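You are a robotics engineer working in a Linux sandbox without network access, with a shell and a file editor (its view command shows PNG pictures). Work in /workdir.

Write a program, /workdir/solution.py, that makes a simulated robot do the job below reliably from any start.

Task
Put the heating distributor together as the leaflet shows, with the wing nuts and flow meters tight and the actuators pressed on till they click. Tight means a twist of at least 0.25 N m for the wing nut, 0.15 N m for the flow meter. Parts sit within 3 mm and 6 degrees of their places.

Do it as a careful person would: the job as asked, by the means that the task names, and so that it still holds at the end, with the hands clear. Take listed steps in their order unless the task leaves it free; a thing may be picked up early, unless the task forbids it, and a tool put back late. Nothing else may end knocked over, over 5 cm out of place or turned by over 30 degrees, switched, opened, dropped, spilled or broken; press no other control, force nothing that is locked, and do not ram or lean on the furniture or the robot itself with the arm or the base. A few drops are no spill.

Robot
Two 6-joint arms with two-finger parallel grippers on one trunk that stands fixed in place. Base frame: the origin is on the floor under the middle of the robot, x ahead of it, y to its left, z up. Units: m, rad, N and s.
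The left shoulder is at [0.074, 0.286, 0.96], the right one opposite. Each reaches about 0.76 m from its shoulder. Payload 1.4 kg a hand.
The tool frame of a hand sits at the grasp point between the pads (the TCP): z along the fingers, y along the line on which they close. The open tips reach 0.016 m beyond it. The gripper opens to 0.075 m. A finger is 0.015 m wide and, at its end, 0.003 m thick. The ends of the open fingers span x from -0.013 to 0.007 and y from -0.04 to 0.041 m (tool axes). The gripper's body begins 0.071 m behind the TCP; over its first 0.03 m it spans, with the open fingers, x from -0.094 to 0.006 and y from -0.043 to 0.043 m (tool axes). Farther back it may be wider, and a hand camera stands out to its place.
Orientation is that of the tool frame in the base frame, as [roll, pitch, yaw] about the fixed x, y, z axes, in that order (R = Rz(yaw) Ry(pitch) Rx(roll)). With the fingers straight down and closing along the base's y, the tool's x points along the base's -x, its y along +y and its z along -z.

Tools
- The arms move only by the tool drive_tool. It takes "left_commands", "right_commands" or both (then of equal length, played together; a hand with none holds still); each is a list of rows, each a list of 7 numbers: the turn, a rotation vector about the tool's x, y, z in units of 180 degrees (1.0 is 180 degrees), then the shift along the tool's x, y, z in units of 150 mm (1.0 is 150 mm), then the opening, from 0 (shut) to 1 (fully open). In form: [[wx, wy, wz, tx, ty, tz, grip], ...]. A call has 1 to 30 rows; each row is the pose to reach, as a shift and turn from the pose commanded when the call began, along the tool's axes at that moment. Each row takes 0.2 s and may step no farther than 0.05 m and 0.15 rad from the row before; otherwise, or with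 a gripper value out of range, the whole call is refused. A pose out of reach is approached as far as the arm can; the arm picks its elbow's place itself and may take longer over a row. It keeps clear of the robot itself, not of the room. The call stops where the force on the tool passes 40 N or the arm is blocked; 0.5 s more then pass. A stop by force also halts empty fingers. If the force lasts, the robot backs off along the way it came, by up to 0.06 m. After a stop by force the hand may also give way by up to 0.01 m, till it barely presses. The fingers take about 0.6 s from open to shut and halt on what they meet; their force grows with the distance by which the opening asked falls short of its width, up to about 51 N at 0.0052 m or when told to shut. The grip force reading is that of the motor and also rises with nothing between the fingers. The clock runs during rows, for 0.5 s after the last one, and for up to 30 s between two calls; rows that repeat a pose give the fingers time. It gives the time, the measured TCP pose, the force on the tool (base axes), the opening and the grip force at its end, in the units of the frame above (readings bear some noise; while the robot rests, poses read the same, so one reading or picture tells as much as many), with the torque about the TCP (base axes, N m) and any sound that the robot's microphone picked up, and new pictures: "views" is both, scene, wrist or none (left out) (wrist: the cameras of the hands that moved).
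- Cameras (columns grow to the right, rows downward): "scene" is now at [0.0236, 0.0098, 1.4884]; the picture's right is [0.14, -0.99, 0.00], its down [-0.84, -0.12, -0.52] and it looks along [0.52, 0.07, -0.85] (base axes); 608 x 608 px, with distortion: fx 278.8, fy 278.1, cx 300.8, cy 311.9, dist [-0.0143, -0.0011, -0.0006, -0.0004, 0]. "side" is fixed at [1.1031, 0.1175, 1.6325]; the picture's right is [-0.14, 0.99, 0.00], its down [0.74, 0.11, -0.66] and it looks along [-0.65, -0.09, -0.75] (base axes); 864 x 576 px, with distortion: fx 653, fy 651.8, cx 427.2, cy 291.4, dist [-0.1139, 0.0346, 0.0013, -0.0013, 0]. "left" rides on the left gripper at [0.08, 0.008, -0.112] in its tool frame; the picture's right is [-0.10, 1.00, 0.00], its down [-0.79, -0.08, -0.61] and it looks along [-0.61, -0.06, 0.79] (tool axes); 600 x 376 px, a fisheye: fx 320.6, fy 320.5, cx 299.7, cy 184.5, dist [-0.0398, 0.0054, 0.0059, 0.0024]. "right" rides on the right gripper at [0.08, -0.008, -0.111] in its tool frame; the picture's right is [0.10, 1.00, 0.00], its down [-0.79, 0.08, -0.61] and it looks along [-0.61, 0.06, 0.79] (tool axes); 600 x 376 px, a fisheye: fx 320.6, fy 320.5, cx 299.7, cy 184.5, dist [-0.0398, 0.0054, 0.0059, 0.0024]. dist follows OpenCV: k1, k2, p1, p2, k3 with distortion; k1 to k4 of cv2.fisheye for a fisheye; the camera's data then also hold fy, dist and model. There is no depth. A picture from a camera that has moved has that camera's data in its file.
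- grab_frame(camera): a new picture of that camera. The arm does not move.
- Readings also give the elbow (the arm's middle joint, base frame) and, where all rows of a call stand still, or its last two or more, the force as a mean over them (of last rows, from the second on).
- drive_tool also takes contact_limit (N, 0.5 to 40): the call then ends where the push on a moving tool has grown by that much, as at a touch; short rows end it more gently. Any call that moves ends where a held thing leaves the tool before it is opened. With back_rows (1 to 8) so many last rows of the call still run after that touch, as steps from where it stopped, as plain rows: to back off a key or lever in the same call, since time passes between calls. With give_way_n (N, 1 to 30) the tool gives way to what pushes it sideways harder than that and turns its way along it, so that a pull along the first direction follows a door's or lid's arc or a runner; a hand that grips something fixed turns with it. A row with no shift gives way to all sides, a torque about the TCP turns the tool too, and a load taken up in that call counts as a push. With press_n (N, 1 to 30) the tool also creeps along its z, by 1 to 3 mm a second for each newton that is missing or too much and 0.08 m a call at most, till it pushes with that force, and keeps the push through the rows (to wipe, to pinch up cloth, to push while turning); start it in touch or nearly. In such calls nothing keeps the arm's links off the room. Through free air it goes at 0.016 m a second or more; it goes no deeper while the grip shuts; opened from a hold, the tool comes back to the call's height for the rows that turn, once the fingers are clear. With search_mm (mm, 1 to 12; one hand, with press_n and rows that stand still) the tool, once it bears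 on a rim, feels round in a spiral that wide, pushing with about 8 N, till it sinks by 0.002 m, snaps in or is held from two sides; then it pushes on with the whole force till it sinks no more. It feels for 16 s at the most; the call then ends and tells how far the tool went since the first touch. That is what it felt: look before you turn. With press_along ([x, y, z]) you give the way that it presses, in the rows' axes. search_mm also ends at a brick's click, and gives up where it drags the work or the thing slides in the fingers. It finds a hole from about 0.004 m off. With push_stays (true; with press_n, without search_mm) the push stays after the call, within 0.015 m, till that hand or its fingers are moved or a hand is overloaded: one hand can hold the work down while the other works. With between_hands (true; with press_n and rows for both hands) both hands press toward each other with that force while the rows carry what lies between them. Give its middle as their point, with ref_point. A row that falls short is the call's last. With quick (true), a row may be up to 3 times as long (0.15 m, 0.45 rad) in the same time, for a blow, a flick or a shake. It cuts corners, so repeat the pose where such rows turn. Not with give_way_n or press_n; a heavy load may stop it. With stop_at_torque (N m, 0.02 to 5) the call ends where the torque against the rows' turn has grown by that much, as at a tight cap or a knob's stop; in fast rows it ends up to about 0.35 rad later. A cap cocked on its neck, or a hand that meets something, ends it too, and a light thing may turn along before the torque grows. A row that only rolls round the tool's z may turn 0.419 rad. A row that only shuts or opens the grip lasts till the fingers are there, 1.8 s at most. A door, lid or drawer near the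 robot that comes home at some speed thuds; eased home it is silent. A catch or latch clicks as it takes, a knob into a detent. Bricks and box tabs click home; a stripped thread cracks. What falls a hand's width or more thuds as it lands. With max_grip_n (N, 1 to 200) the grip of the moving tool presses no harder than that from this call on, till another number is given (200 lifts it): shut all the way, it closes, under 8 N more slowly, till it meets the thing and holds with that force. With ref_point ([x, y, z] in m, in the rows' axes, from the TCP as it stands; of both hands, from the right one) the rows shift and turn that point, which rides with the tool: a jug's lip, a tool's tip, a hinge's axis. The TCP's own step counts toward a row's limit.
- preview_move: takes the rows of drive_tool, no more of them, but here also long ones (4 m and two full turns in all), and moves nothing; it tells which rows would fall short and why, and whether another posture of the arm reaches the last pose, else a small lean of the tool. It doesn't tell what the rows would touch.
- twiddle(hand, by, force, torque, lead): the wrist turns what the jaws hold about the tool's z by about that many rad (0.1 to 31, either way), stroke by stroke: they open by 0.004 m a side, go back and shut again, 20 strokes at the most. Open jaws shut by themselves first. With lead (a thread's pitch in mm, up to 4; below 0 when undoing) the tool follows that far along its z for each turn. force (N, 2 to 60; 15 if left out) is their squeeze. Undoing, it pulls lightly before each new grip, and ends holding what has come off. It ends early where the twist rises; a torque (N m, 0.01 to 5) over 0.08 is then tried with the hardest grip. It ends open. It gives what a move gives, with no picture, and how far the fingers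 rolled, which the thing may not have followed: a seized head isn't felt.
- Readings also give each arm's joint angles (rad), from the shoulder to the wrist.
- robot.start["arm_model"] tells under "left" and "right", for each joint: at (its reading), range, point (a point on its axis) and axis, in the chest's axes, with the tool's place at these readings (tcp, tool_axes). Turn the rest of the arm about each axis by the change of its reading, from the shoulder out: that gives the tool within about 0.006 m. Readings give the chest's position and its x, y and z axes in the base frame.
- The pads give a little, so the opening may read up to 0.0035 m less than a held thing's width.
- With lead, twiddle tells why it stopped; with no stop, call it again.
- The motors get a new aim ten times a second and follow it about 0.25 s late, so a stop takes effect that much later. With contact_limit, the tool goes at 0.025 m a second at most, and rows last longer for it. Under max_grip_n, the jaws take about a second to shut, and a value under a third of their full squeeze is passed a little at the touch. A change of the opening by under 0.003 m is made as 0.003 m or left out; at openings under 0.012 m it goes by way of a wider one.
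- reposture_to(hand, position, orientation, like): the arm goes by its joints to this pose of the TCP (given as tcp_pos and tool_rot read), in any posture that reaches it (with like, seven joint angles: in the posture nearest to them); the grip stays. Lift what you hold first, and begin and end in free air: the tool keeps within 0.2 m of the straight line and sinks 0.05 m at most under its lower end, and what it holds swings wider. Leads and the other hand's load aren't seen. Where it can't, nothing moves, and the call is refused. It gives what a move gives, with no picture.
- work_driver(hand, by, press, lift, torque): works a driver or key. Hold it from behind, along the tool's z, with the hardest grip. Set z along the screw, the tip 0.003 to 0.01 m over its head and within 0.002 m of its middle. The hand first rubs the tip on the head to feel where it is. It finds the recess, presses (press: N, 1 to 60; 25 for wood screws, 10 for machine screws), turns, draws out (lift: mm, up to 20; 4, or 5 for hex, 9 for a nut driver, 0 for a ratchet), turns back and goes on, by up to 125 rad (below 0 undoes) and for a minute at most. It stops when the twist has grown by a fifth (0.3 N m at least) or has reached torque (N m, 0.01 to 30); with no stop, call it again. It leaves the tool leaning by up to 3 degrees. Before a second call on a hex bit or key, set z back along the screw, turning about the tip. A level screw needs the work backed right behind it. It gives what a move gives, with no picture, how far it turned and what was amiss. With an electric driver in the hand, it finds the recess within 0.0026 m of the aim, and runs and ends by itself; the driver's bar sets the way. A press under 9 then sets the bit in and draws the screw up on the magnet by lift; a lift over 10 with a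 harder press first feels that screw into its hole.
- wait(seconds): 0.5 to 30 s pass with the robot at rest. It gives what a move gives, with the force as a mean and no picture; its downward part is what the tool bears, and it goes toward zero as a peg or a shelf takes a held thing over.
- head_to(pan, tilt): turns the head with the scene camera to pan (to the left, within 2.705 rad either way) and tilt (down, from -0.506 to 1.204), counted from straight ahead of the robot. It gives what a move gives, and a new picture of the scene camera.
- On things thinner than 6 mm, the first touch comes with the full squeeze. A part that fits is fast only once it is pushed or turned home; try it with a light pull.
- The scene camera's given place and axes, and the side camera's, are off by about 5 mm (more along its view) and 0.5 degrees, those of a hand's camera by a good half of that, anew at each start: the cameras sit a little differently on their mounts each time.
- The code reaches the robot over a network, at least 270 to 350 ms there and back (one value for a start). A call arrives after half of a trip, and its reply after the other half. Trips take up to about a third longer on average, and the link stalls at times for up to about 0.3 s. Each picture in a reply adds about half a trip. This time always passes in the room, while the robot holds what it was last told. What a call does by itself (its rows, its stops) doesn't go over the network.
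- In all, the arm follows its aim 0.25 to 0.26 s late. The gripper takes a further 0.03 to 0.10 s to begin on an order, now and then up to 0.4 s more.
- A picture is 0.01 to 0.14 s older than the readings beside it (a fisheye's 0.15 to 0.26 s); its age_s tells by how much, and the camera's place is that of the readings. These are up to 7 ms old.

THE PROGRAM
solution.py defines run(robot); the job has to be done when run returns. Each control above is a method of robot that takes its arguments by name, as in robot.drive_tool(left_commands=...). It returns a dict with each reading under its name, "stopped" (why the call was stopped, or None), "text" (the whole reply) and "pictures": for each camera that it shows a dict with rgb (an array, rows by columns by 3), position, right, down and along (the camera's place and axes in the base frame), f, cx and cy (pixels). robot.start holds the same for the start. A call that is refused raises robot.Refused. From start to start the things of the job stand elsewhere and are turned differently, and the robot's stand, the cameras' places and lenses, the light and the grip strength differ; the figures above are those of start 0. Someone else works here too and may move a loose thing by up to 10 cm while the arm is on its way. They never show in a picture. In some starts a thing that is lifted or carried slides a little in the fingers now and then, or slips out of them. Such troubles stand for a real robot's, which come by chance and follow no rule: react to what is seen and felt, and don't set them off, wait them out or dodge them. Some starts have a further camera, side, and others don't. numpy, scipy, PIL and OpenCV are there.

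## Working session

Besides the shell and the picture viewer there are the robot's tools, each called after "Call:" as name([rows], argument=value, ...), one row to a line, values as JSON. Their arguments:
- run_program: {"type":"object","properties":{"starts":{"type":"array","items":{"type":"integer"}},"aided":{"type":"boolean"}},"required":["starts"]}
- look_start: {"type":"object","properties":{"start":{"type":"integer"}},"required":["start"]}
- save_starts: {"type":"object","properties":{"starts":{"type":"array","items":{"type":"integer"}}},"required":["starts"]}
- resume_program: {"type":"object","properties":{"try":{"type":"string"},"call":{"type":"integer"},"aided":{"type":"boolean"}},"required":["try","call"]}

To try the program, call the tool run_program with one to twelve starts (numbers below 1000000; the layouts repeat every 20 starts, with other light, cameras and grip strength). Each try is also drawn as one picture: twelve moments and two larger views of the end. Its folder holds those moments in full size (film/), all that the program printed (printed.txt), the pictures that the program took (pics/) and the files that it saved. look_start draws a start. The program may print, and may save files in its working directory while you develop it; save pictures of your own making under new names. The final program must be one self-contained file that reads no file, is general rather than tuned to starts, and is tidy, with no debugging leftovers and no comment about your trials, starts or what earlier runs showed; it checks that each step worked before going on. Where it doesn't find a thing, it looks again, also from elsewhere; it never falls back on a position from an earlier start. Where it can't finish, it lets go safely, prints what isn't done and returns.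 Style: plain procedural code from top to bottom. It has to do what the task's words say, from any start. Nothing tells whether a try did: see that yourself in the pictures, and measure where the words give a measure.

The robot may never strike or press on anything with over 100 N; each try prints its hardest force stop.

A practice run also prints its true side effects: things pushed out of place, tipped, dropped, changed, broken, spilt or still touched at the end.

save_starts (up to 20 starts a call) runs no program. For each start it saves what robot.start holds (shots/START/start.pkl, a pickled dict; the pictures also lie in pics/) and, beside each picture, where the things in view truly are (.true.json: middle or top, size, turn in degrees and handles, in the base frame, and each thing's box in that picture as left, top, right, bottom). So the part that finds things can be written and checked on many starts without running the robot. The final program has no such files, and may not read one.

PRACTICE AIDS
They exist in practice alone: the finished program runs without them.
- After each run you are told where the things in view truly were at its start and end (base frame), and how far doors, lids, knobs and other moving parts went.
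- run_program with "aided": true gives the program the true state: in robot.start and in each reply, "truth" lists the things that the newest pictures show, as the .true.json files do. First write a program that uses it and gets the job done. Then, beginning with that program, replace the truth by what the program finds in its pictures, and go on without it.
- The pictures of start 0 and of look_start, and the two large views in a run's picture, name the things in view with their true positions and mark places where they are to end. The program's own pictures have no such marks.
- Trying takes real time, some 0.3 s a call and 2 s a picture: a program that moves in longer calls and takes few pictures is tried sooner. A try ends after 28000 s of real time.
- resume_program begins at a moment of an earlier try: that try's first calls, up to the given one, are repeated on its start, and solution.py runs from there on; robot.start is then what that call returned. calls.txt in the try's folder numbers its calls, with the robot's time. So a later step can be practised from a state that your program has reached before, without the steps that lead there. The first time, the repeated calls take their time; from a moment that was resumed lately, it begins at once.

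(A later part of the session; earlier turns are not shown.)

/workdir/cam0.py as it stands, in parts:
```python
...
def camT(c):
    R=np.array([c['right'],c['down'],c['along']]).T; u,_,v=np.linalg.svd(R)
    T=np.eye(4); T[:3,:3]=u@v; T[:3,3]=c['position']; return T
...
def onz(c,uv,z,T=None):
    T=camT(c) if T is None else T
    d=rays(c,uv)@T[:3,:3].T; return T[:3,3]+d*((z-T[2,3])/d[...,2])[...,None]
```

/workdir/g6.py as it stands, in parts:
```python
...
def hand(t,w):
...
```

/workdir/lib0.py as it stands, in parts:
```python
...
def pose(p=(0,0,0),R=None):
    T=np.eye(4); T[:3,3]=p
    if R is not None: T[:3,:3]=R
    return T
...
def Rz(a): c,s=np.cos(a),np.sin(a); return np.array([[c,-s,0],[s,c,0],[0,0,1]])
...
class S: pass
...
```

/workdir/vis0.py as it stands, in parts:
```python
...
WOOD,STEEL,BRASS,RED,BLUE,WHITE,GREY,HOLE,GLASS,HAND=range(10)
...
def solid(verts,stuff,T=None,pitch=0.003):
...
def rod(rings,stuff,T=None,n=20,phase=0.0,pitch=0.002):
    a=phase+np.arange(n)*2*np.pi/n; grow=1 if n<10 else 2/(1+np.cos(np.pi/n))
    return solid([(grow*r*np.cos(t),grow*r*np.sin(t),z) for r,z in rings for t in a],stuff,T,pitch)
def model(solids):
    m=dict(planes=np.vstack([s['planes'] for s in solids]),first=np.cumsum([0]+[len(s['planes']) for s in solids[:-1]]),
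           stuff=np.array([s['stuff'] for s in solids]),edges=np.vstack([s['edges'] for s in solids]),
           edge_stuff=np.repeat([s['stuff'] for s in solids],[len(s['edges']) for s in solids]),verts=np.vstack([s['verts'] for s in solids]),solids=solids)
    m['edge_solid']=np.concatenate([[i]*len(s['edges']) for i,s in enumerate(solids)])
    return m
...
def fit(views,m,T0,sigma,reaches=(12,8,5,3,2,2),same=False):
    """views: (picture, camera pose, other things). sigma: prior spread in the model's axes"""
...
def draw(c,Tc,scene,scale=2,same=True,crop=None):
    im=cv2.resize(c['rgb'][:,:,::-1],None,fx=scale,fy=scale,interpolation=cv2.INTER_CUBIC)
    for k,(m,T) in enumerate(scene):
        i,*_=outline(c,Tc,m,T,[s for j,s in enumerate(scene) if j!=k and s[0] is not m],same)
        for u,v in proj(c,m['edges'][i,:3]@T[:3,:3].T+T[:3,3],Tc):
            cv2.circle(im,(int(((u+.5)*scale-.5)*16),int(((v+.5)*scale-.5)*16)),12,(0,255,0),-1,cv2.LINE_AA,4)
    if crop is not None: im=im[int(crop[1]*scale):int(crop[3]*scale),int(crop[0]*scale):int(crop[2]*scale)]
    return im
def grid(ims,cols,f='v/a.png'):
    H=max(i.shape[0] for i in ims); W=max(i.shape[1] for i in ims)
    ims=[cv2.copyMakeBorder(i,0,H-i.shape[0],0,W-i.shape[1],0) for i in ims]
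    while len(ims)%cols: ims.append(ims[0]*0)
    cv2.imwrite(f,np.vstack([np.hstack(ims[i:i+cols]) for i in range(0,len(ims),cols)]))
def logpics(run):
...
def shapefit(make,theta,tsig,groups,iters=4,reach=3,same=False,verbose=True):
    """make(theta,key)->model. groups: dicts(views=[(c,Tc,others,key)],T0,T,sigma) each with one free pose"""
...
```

View /workdir/v/b.png

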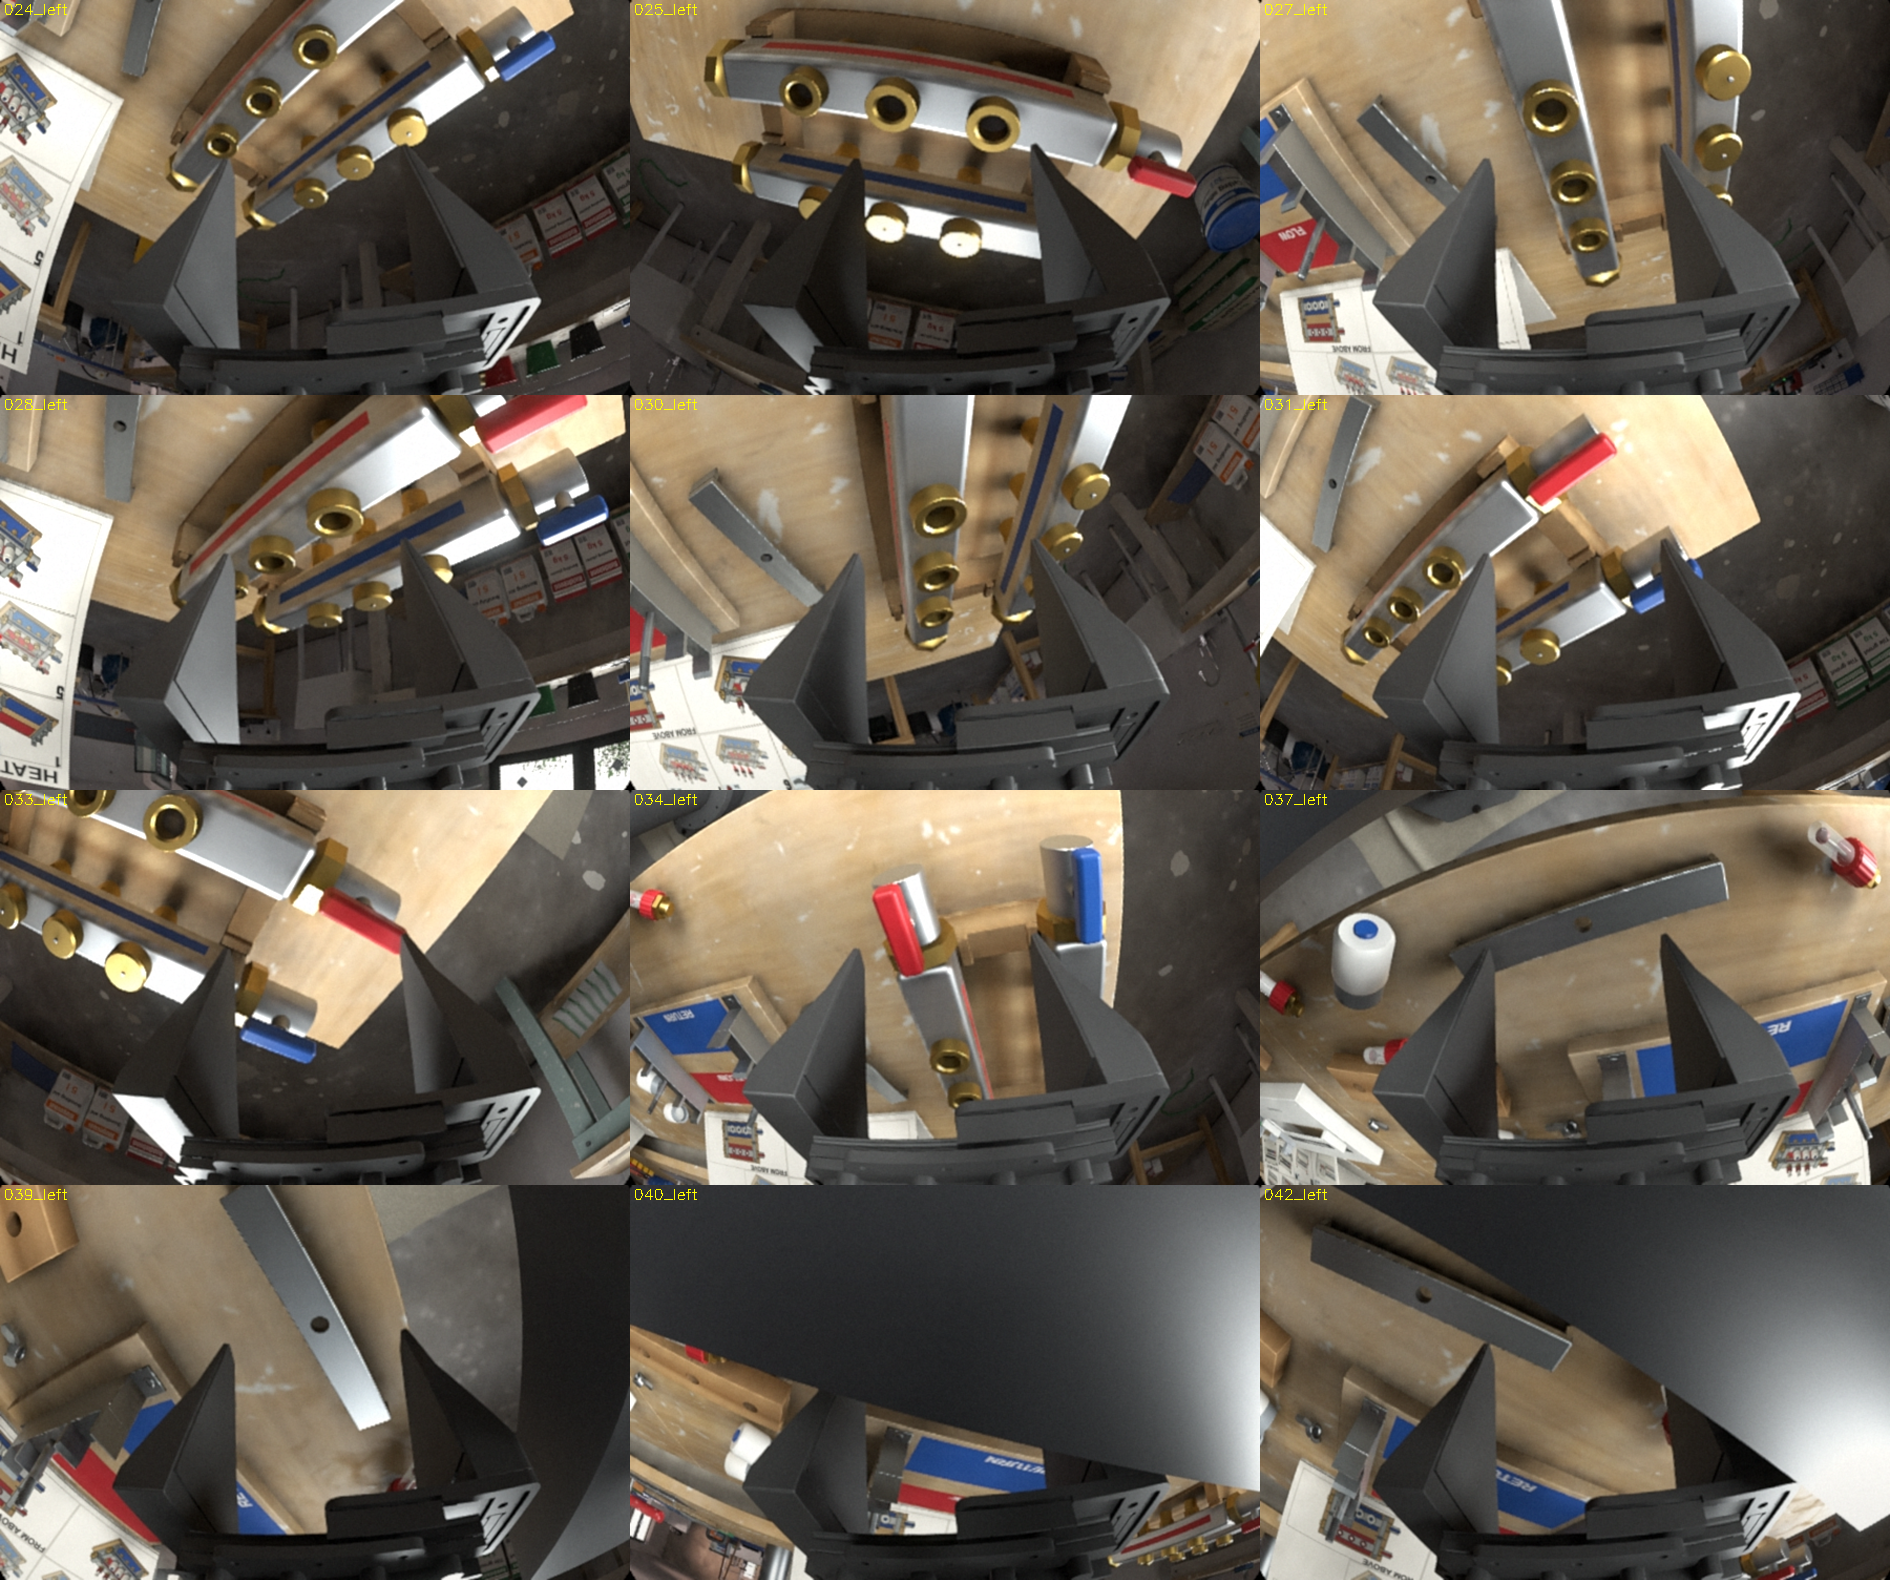

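View /workdir/v/a.png

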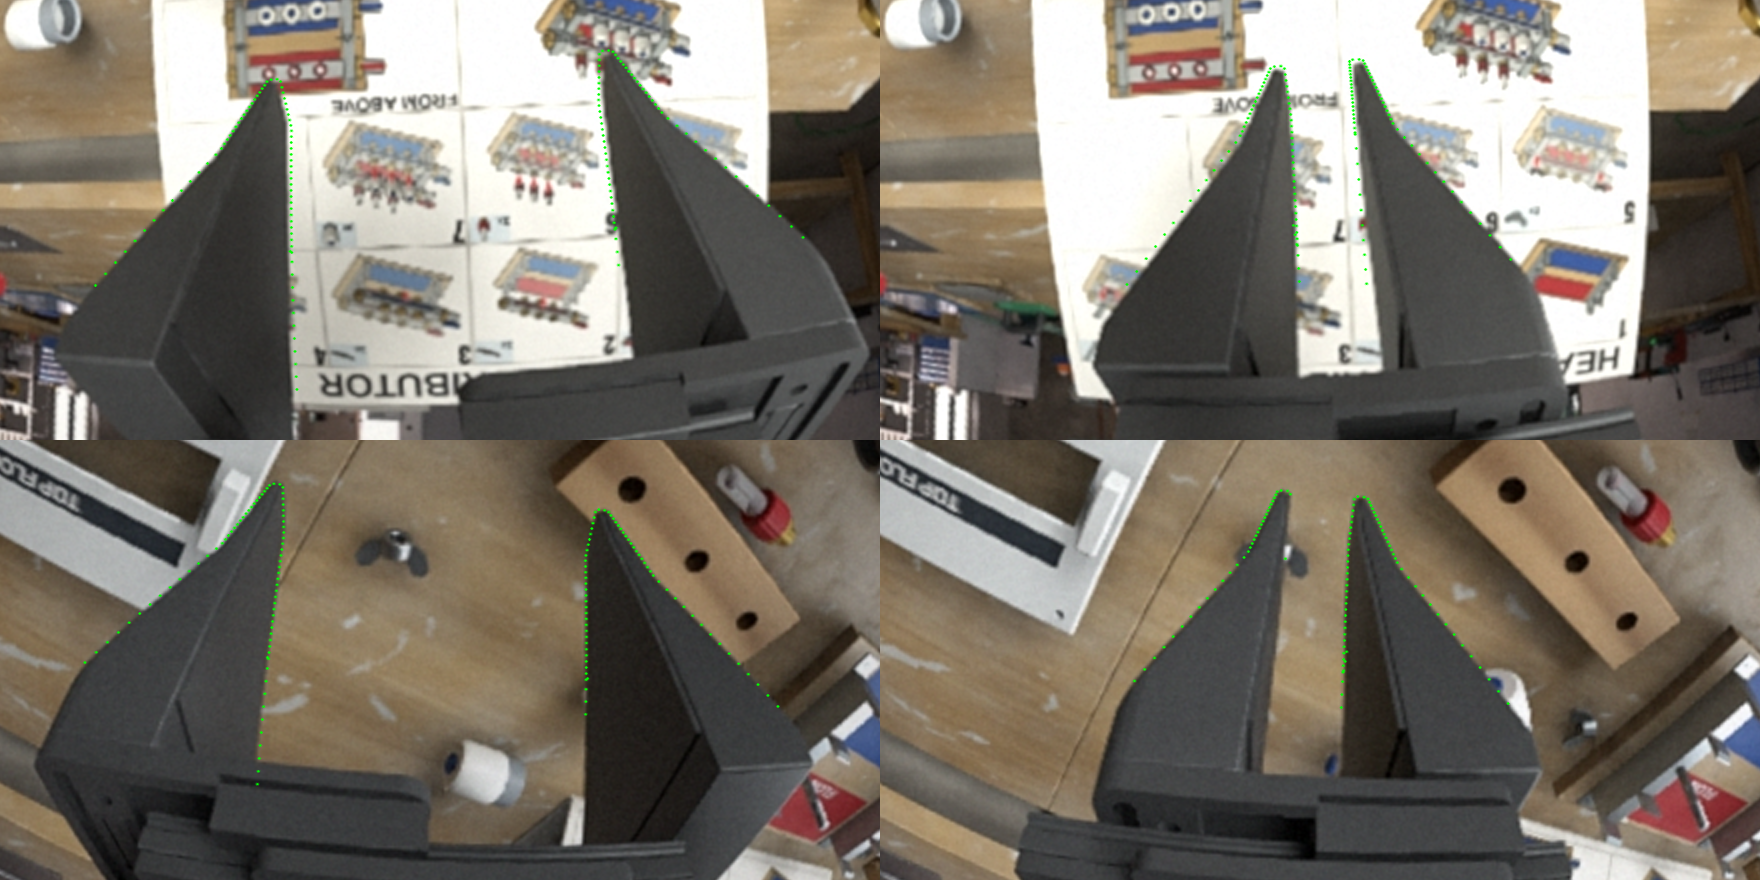

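```bash
cd /workdir && ls runs/004_start5/pics | grep png | tr '\n' ' '; python3 - <<'E'
from vis0 import *
P=logpics('004')
for k,c in enumerate(P): print(k,c['h'],c['tag'],c['tool'][:3,3].round(3), end=' | ')
grid([cv2.putText(c['rgb'][:250,100:500,::-1].copy(),str(k),(3,14),0,.5,(0,255,255)) for k,c in enumerate(P) if k>=22],5)
E
```

```text
000_left.png 000_right.png 000_scene.png 000_side.png 002_left.png 004_left.png 005_left.png 006_left.png 008_left.png 010_left.png 011_left.png 013_left.png 015_left.png 016_left.png 018_left.png 019_left.png 021_left.png 024_left.png 025_left.png 027_left.png 028_left.png 030_left.png 031_left.png 033_left.png 034_left.png 036_left.png 037_left.png 039_left.png 040_left.png 042_left.png 043_left.png 044_left.png 045_left.png 048_right.png 050_right.png 051_right.png 052_right.png 054_right.png 055_right.png 056_right.png 058_right.png 059_right.png 061_right.png 062_right.png 063_right.png 065_right.png 066_right.png 067_right.png 069_right.png 070_right.png 0 left stand [0.436 0.361 0.922] | 1 left stand [0.396 0.355 0.943] | 2 left stand [0.399 0.355 0.876] | 3 left stand [0.437 0.358 0.901] | 4 left stand [0.437 0.363 0.902] | 5 left post [0.438 0.46  0.884] | 6 left post [0.439 0.459 0.872] | 7 left post [0.437 0.463 0.872] | 8 left post [0.417 0.45  0.869] | 9 left post [0.439 0.261 0.882] | 10 left post [0.439 0.258 0.875] | 11 left post [0.439 0.26  0.875] | 12 left post [0.416 0.261 0.87 ] | 13 left bars [0.404 0.67  0.908] | 14 left bars [0.409 0.668 0.857] | 15 left bars [0.409 0.667 0.856] | 16 left bars [0.396 0.654 0.852] | 17 left bars [0.395 0.655 0.853] | 18 left bars [0.308 0.683 0.866] | 19 left bars [0.308 0.678 0.85 ] | 20 left bars [0.305 0.68  0.85 ] | 21 left strap [0.25  0.259 0.9  ] | 22 left strap [0.25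  0.257 0.796] | 23 left strap [0.249 0.258 0.79 ] | 24 left strap [0.231 0.258 0.788] | 25 left meter [0.209 0.334 0.783] | 26 left meter [0.207 0.334 0.783] | 27 left meter [0.203 0.335 0.783] | 28 left meter [0.203 0.336 0.783] | 29 right nut [ 0.447 -0.081  0.852] | 30 right nut [ 0.459 -0.075  0.797] | 31 right nut [ 0.456 -0.079  0.777] | 32 right nut [ 0.452 -0.077  0.776] | 33 right nut [ 0.443 -0.087  0.773] | 34 right holder [0.362 0.063 0.868] | 35 right holder [0.365 0.067 0.822] | 36 right holder [0.364 0.058 0.799] | 37 right holder [0.361 0.06  0.8  ] | 38 right act [0.231 0.125 0.825] | 39 right act [0.233 0.114 0.81 ] | 40 right act [0.217 0.102 0.808] | 41 right act [0.238 0.087 0.805] | 42 right meter [0.347 0.076 0.811] | 43 right meter [0.349 0.071 0.794] | 44 right meter [0.353 0.077 0.814] | 45 right meter [0.356 0.053 0.792] | 
```

View /workdir/v/a.png

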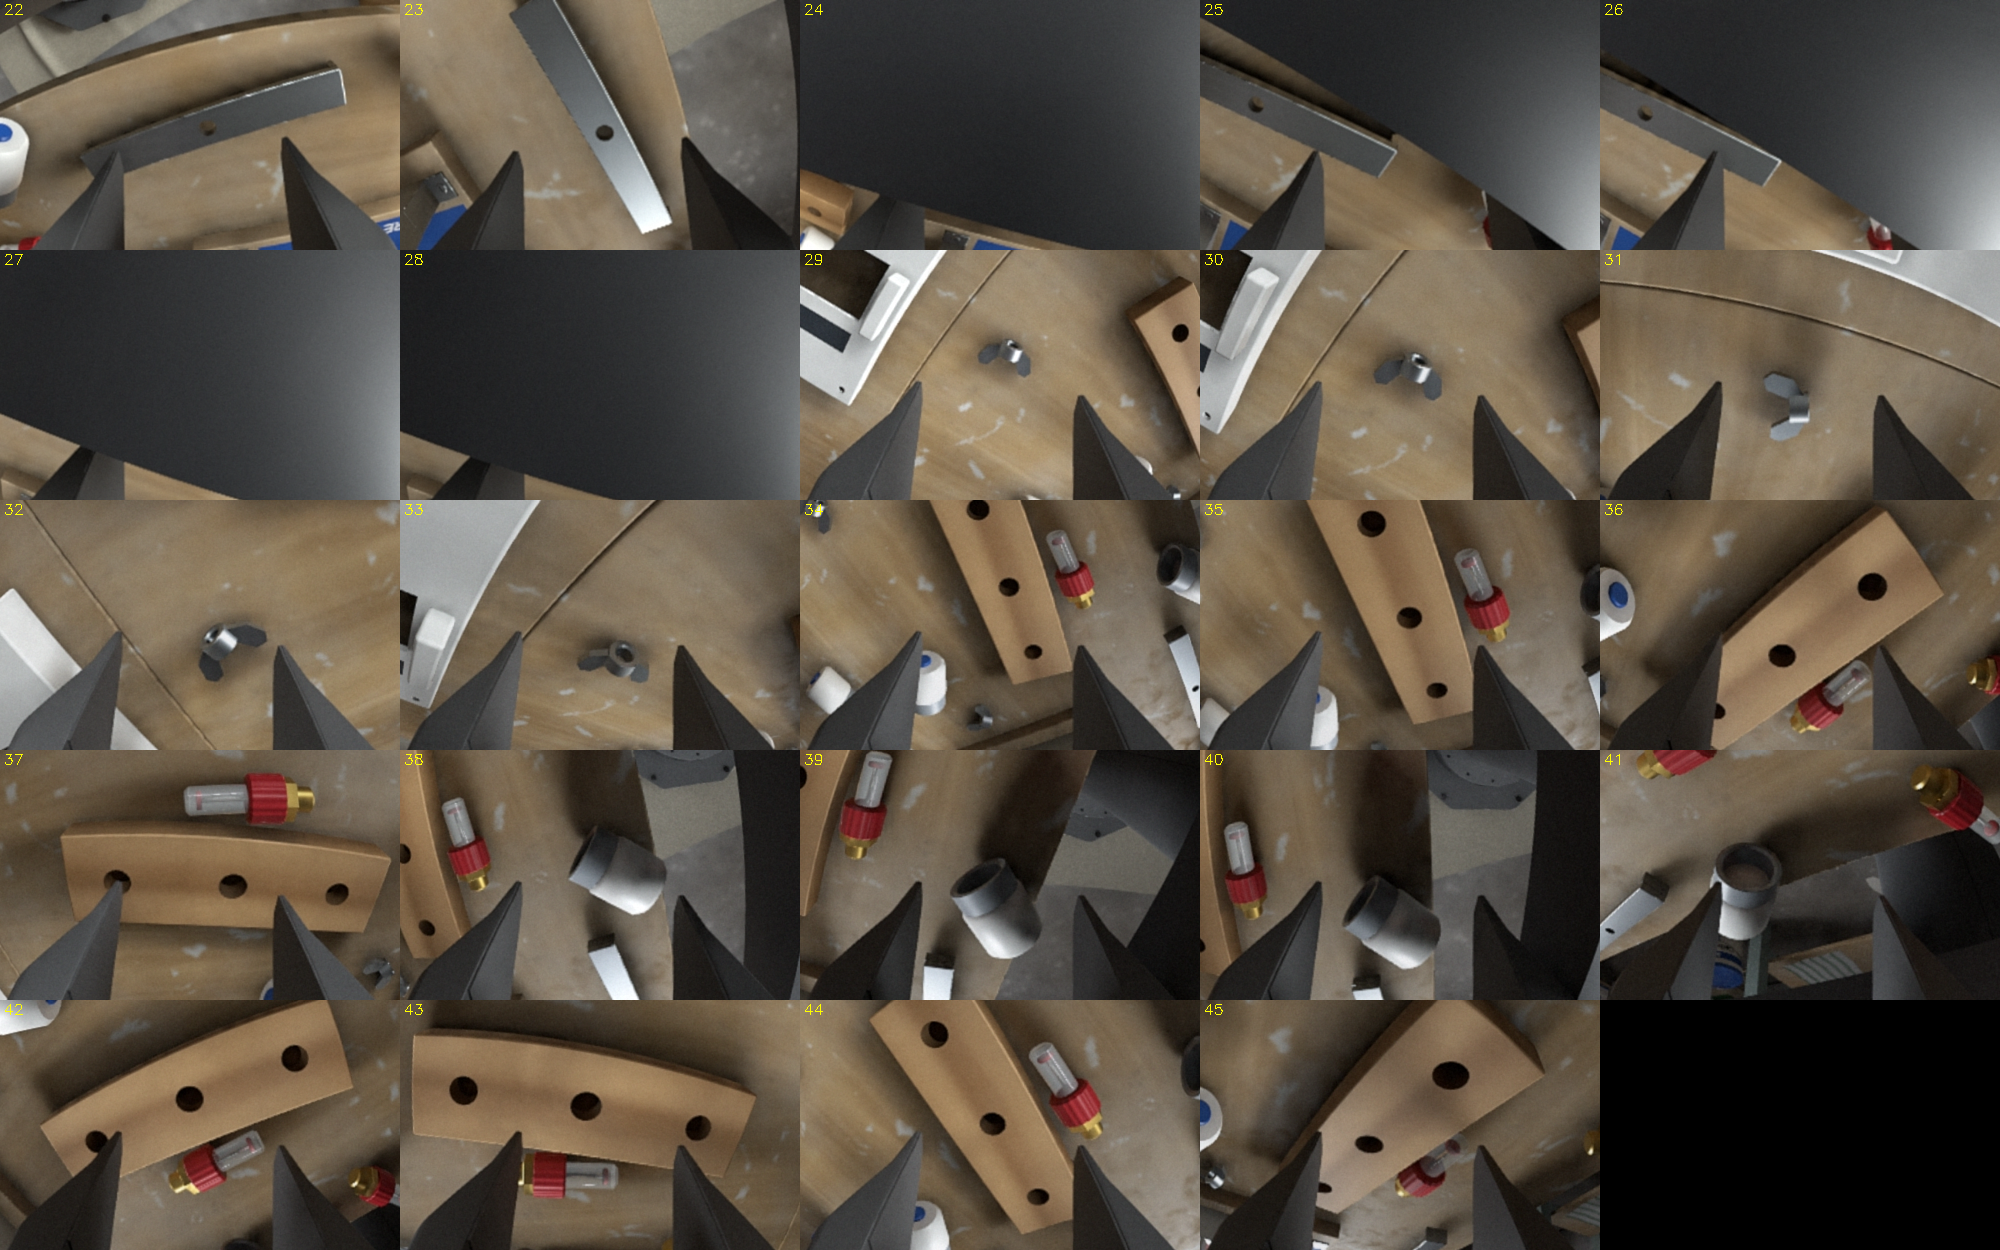

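```bash
cd /workdir && python3 - <<'E'
from vis0 import *
P=logpics('004')
def z(k,x,y,w=110,s=4.3):
    im=P[k]['rgb'][:,:,::-1]; im=(255*(im/255)**0.7).astype(np.uint8)
    M=np.array([[s,0,-(x-w/2)*s],[0,s,-(y-w/2)*s]])
    return cv2.putText(cv2.warpAffine(im,M,(int(w*s),int(w*s)),flags=cv2.INTER_CUBIC),str(k),(3,14),0,.5,(0,255,255))
grid([z(30,308,125),z(31,288,155),z(32,330,150),z(33,315,160),z(37,350,50,150,3.15),z(44,365,90,150,3.15),z(41,440,55,150,3.15),z(39,165,60,150,3.15),z(38,318,120,150,3.15),z(39,295,155,150,3.15),z(41,248,135,150,3.15),z(22,105,160,150,3.15)],4)
E
```

```text
(no output)
```

View /workdir/v/a.png

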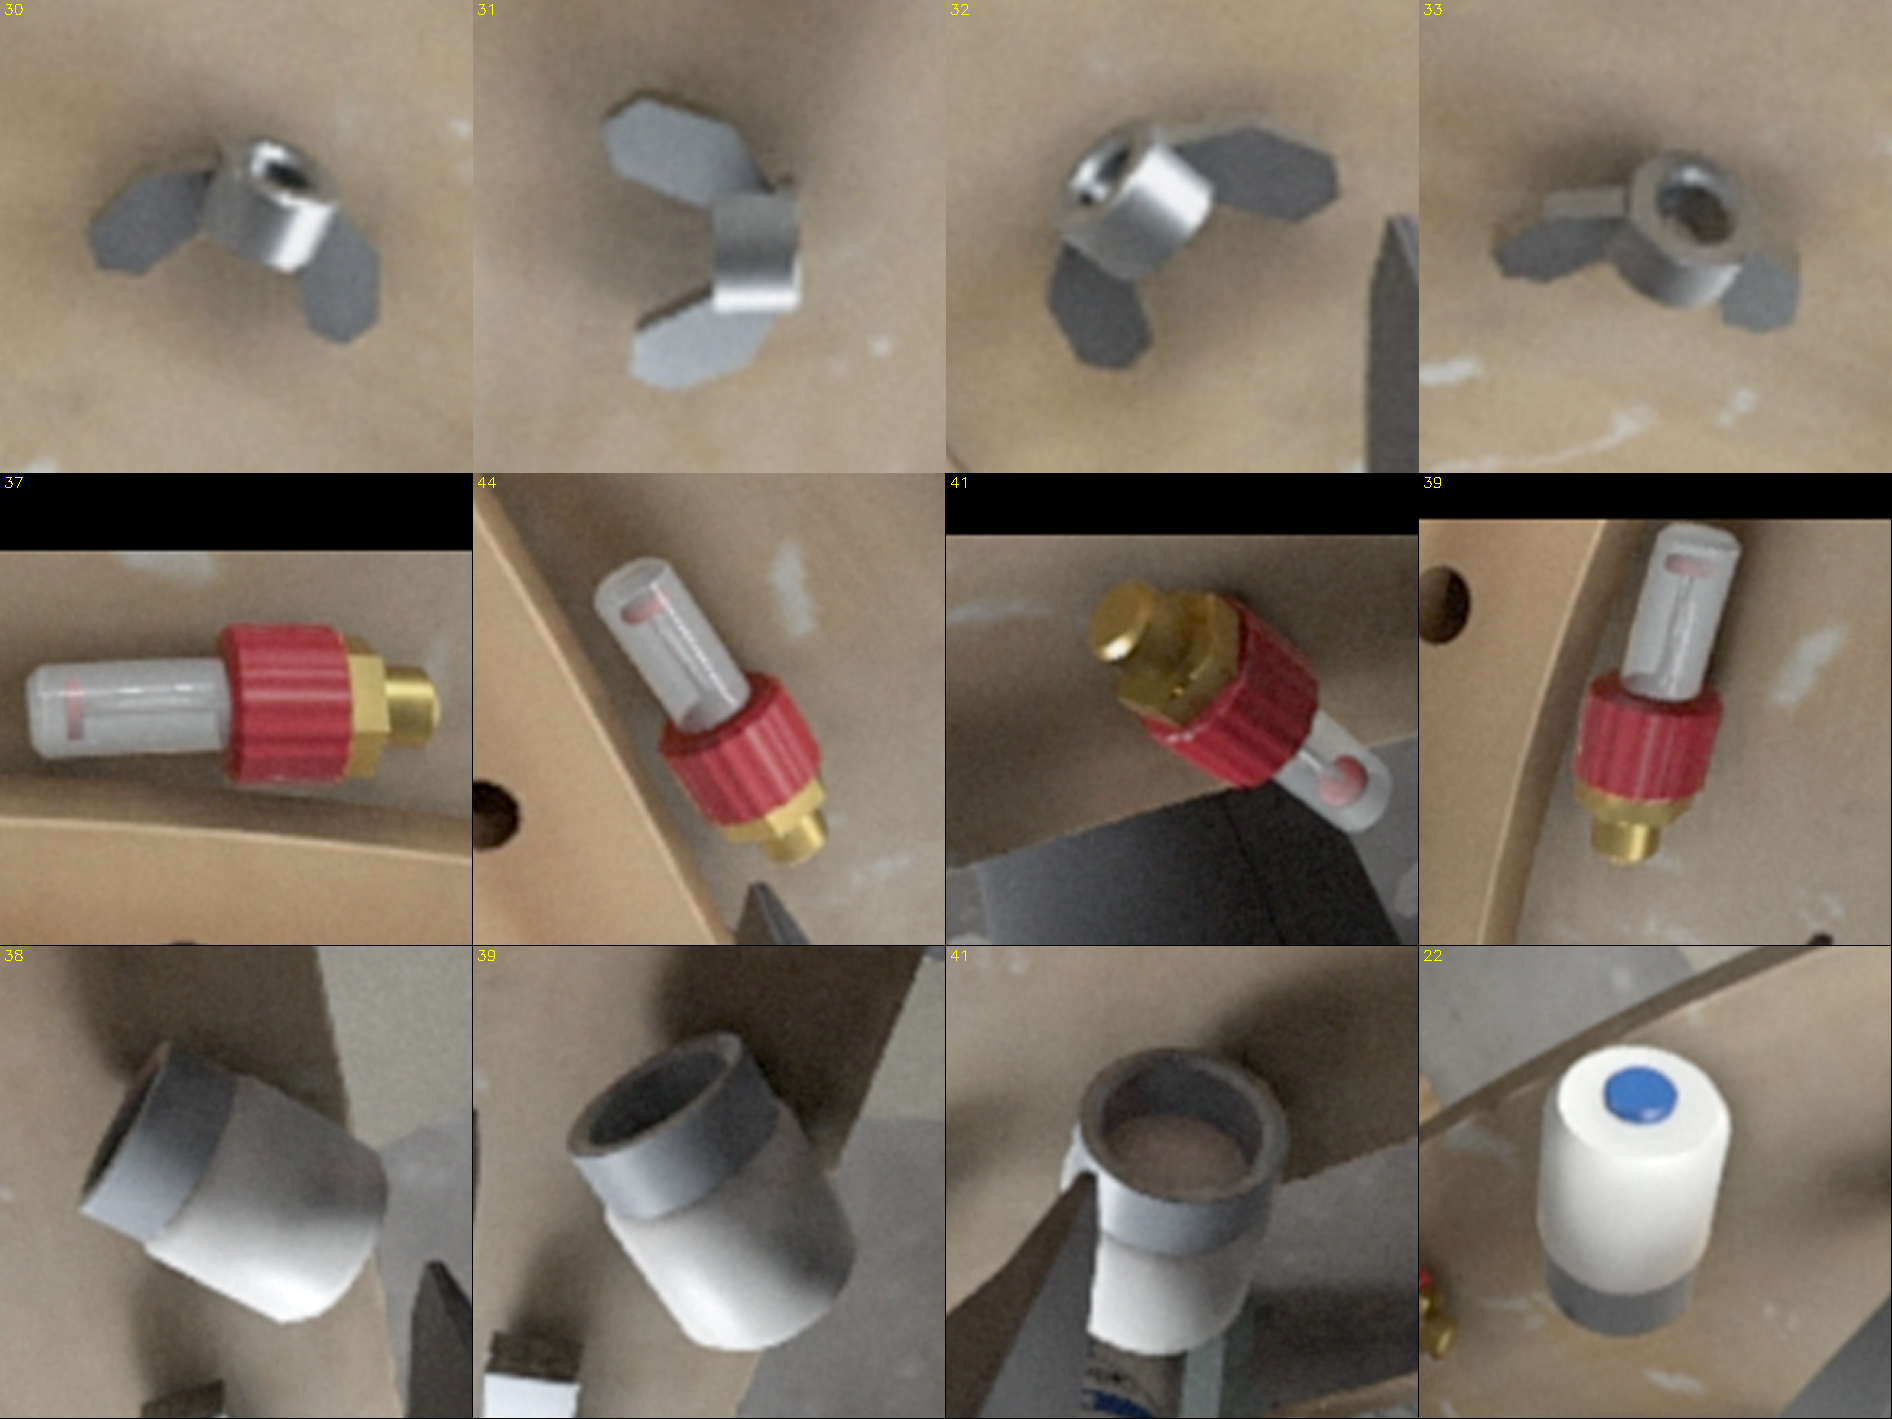

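```bash
cd /workdir && cat > g7.py <<'E'
from vis0 import *
from g6 import hand
P=logpics('004')
FING=[5.9,-7.5,3,-54,-11,7.6,22.5,6.1,7.1,0]
HM=hand(FING,0.075)
def meter(t,key=0):
    t=np.array(t)/1000
    return model([rod([(t[0]-.001,0),(t[0],.001),(t[0],t[1])],BRASS),rod([(t[2],t[1]),(t[2],t[3])],BRASS,n=12),
                  rod([(t[4]-.0015,t[3]),(t[4],t[3]+.0015),(t[4],t[5]-.0015),(t[4]-.0015,t[5])],RED),rod([(t[6],t[5]),(t[6],t[7]-.002),(t[6]-.002,t[7])],GLASS)])
def act(t,key=0):
    t=np.array(t)/1000
    return model([rod([(t[0],0),(t[0],t[1])],GREY,n=28),rod([(t[7],t[1]),(t[2],t[1]+t[8]),(t[2],t[3]),(t[4],t[5])],WHITE,n=28),rod([(t[6],t[5]),(t[6],.053)],BLUE),rod([(t[9],-.0002),(t[9],.0002)],HOLE,n=28)])
def nut(t,key=0):
    t=np.array(t)/1000; S=[rod([(t[0],0),(t[0],t[1])],STEEL)]
    for s in (-1,1): S.append(solid([(s*x,y,z) for x,z in t[3:].reshape(-1,2) for y in (-t[2],t[2])],STEEL,pitch=0.0012))
    return model(S)
def lying(p,a,r,L): # axis points along heading a
    R=Rz(a)@np.array([[0,0,1],[1,0,0],[0,1,0.]]); return pose(np.array([p[0],p[1],0.74+r])-R[:,2]*L/2,R)
def start(k,uv,m,r,L,heads,same=False,sig=(.006,.006,.006,.05,.15,.03)):
    c=P[k]; Tc=camT(c); p=onz(c,uv,0.748+r); best=None
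    for a in heads:
        T0=lying(p,np.radians(a),r+0.008,L); T,q,n,H=fit([(c,Tc,[(HM,c['tool'])])],m,T0,sig,(14,10,8,5,3,2,2),same)
        if best is None or q>best[1]: best=(T,q,a,T0)
    print(k,round(best[1],2),best[2],(best[0]@[0,0,L/2,1])[:3],best[0][:3,2]); return dict(views=[(c,Tc,[(HM,c['tool'])],0)],T0=best[3],T=best[0],sigma=sig,uv=uv)
def show(G,m,w=150,s=3.1):
    ims=[]
    for g in G:
        c,Tc,*_=g['views'][0]; x,y=g['uv']; x=max(x,w/2); y=max(y,w/2); ims.append(draw(c,Tc,[(m,g['T'])],s,True,(x-w/2,y-w/2,x+w/2,y+w/2)))
    return ims
if __name__=='__main__':
    th=[6.2,8,11.5,14,13,34,7.5,64]
    G=[start(k,uv,meter(th),.013,.064,(85,-95)) for k,uv in ((37,(350,50)),(44,(365,90)),(41,(440,55)),(39,(165,60)),(40,(145,115)),(35,(383,92)))]
    for reach in (4,3,2): th=shapefit(meter,th,[1,2,1,2,0.1,2,1,0.2],G,3,reach)
    ims=show(G,meter(th))
    th=[18,14,20,47,17,52,7,18,2,14.5]
    G=[start(k,uv,act(th),.02,.053,(-135,45,-45,135)) for k,uv in ((38,(318,120)),(39,(295,155)),(41,(248,135)),(40,(295,168)),(22,(105,160)),(34,(230,180)))]
    for reach in (4,3,2): th=shapefit(act,th,[1,2,0.1,3,2,1,1,1,1,1],G,3,reach)
    ims+=show(G,act(th))
    th=[8.5,12,1.5, 7,2, 17,6, 21,14, 20.5,19.5, 17,22, 12,19, 7,11]
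    G=[start(k,uv,nut(th),.0085,.022,(18,198),sig=(.006,.006,.006,.05,.15,.05)) for k,uv in ((30,(308,125)),(31,(288,155)),(32,(330,150)),(33,(315,160)))]
    for reach in (4,3,2): th=shapefit(nut,th,[.1,2,.5, 0,2, 2,2, .1,2, 1,2, 2,.1, 2,2, 0,2],G,3,reach)
    ims+=show(G,nut(th),110,4.2)
    grid(ims,4)
E
python3 g7.py
```

```text
37 0.57 -95 [0.3266 0.0958 0.7526] [-0.1444 -0.9888 -0.0373]
44 0.72 -95 [0.3229 0.0946 0.7491] [-0.1477 -0.988  -0.0449]
41 0.09 85 [0.2418 0.0152 0.7577] [ 0.0991  0.9951 -0.0034]
39 0.69 -95 [0.3192 0.0976 0.7504] [-0.1016 -0.9938 -0.0461]
40 0.76 -95 [0.3161 0.0865 0.7516] [-0.1554 -0.9863 -0.0553]
35 0.76 -95 [0.3249 0.0962 0.7503] [-0.1388 -0.9894 -0.0417]
reach 4 rms 0.386 w 0.43 [ 6.9  10.48 11.54 15.41 13.04 34.09  7.27 63.78] sd [0.17 0.34 0.24 0.25 0.08 0.24 0.07 0.19]
reach 3 rms 0.311 w 0.41 [ 6.91 10.95 11.64 15.69 13.04 34.17  7.22 63.62] sd [0.16 0.38 0.27 0.27 0.08 0.25 0.07 0.19]
reach 2 rms 0.242 w 0.37 [ 6.84 11.37 11.66 16.04 13.02 34.37  7.14 63.51] sd [0.17 0.41 0.29 0.3  0.08 0.27 0.08 0.19]
38 0.46 135 [0.2226 0.1355 0.7614] [-0.6749  0.7379 -0.002 ]
39 0.31 135 [0.2275 0.1384 0.7644] [-0.7004  0.7138 -0.003 ]
41 0.24 -45 [0.2355 0.1298 0.7745] [ 0.6092 -0.793   0.0115]
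40 0.45 135 [0.2272 0.1352 0.7627] [-0.6415  0.7671 -0.007 ]
22 0.71 135 [0.2238 0.1239 0.7585] [-0.6864  0.7264 -0.0355]
34 0.69 -135 [0.4809 0.1098 0.7659] [-0.6414 -0.7662  0.0393]
reach 4 rms 0.347 w 0.31 [18.17 14.81 19.91 46.   16.18 50.77  7.55 18.05  2.39 15.32] sd [0.19 0.52 0.09 0.5  0.58 0.57 0.29 0.48 0.53 0.6 ]
reach 3 rms 0.255 w 0.32 [18.12 14.83 19.84 45.82 16.43 50.25  7.52 18.    2.47 15.52] sd [0.19 0.51 0.09 0.53 0.53 0.5  0.25 0.46 0.52 0.62]
reach 2 rms 0.215 w 0.29 [18.06 14.69 19.78 45.55 16.46 49.93  7.42 17.89  2.57 15.48] sd [0.21 0.53 0.09 0.6  0.55 0.53 0.26 0.46 0.53 0.7 ]
30 0.6 18 [ 0.4652 -0.0654  0.7469] [ 0.9738  0.2263 -0.0209]
31 0.64 18 [ 0.4623 -0.0652  0.7484] [0.9734 0.2292 0.    ]
32 0.64 18 [ 0.4679 -0.0677  0.7465] [ 0.9647  0.2631 -0.0097]
33 0.32 18 [ 0.4575 -0.0715  0.7585] [ 0.9541  0.2996 -0.0009]
reach 4 rms 0.388 w 0.39 [ 8.49 11.49  0.51  7.    1.29 16.63  6.54 20.96 16.1  19.89 18.86 17.49 21.97 12.06 20.51  7.   10.8 ] sd [0.1  1.43 0.23 0.51 0.37 0.46 0.1  0.5  0.49 0.82 0.48 0.1  0.37 0.49 0.82]
reach 3 rms 0.282 w 0.4 [ 8.49 11.06  0.21  7.    1.36 16.56  6.78 20.93 16.83 19.7  18.67 17.57 21.96 11.88 20.78  7.   11.4 ] sd [0.1  1.07 0.23 0.52 0.37 0.47 0.1  0.5  0.79 1.25 0.43 0.1  0.35 0.45 0.71]
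reach 2 rms 0.23 w 0.36 [ 8.49 11.1   0.12  7.    1.57 16.42  6.94 20.89 17.24 19.51 18.41 17.43 21.95 11.7  20.85  7.   11.74] sd [0.1  0.92 0.24 0.56 0.4  0.51 0.1  0.6  0.78 1.46 0.44 0.1  0.37 0.46 0.69]
```

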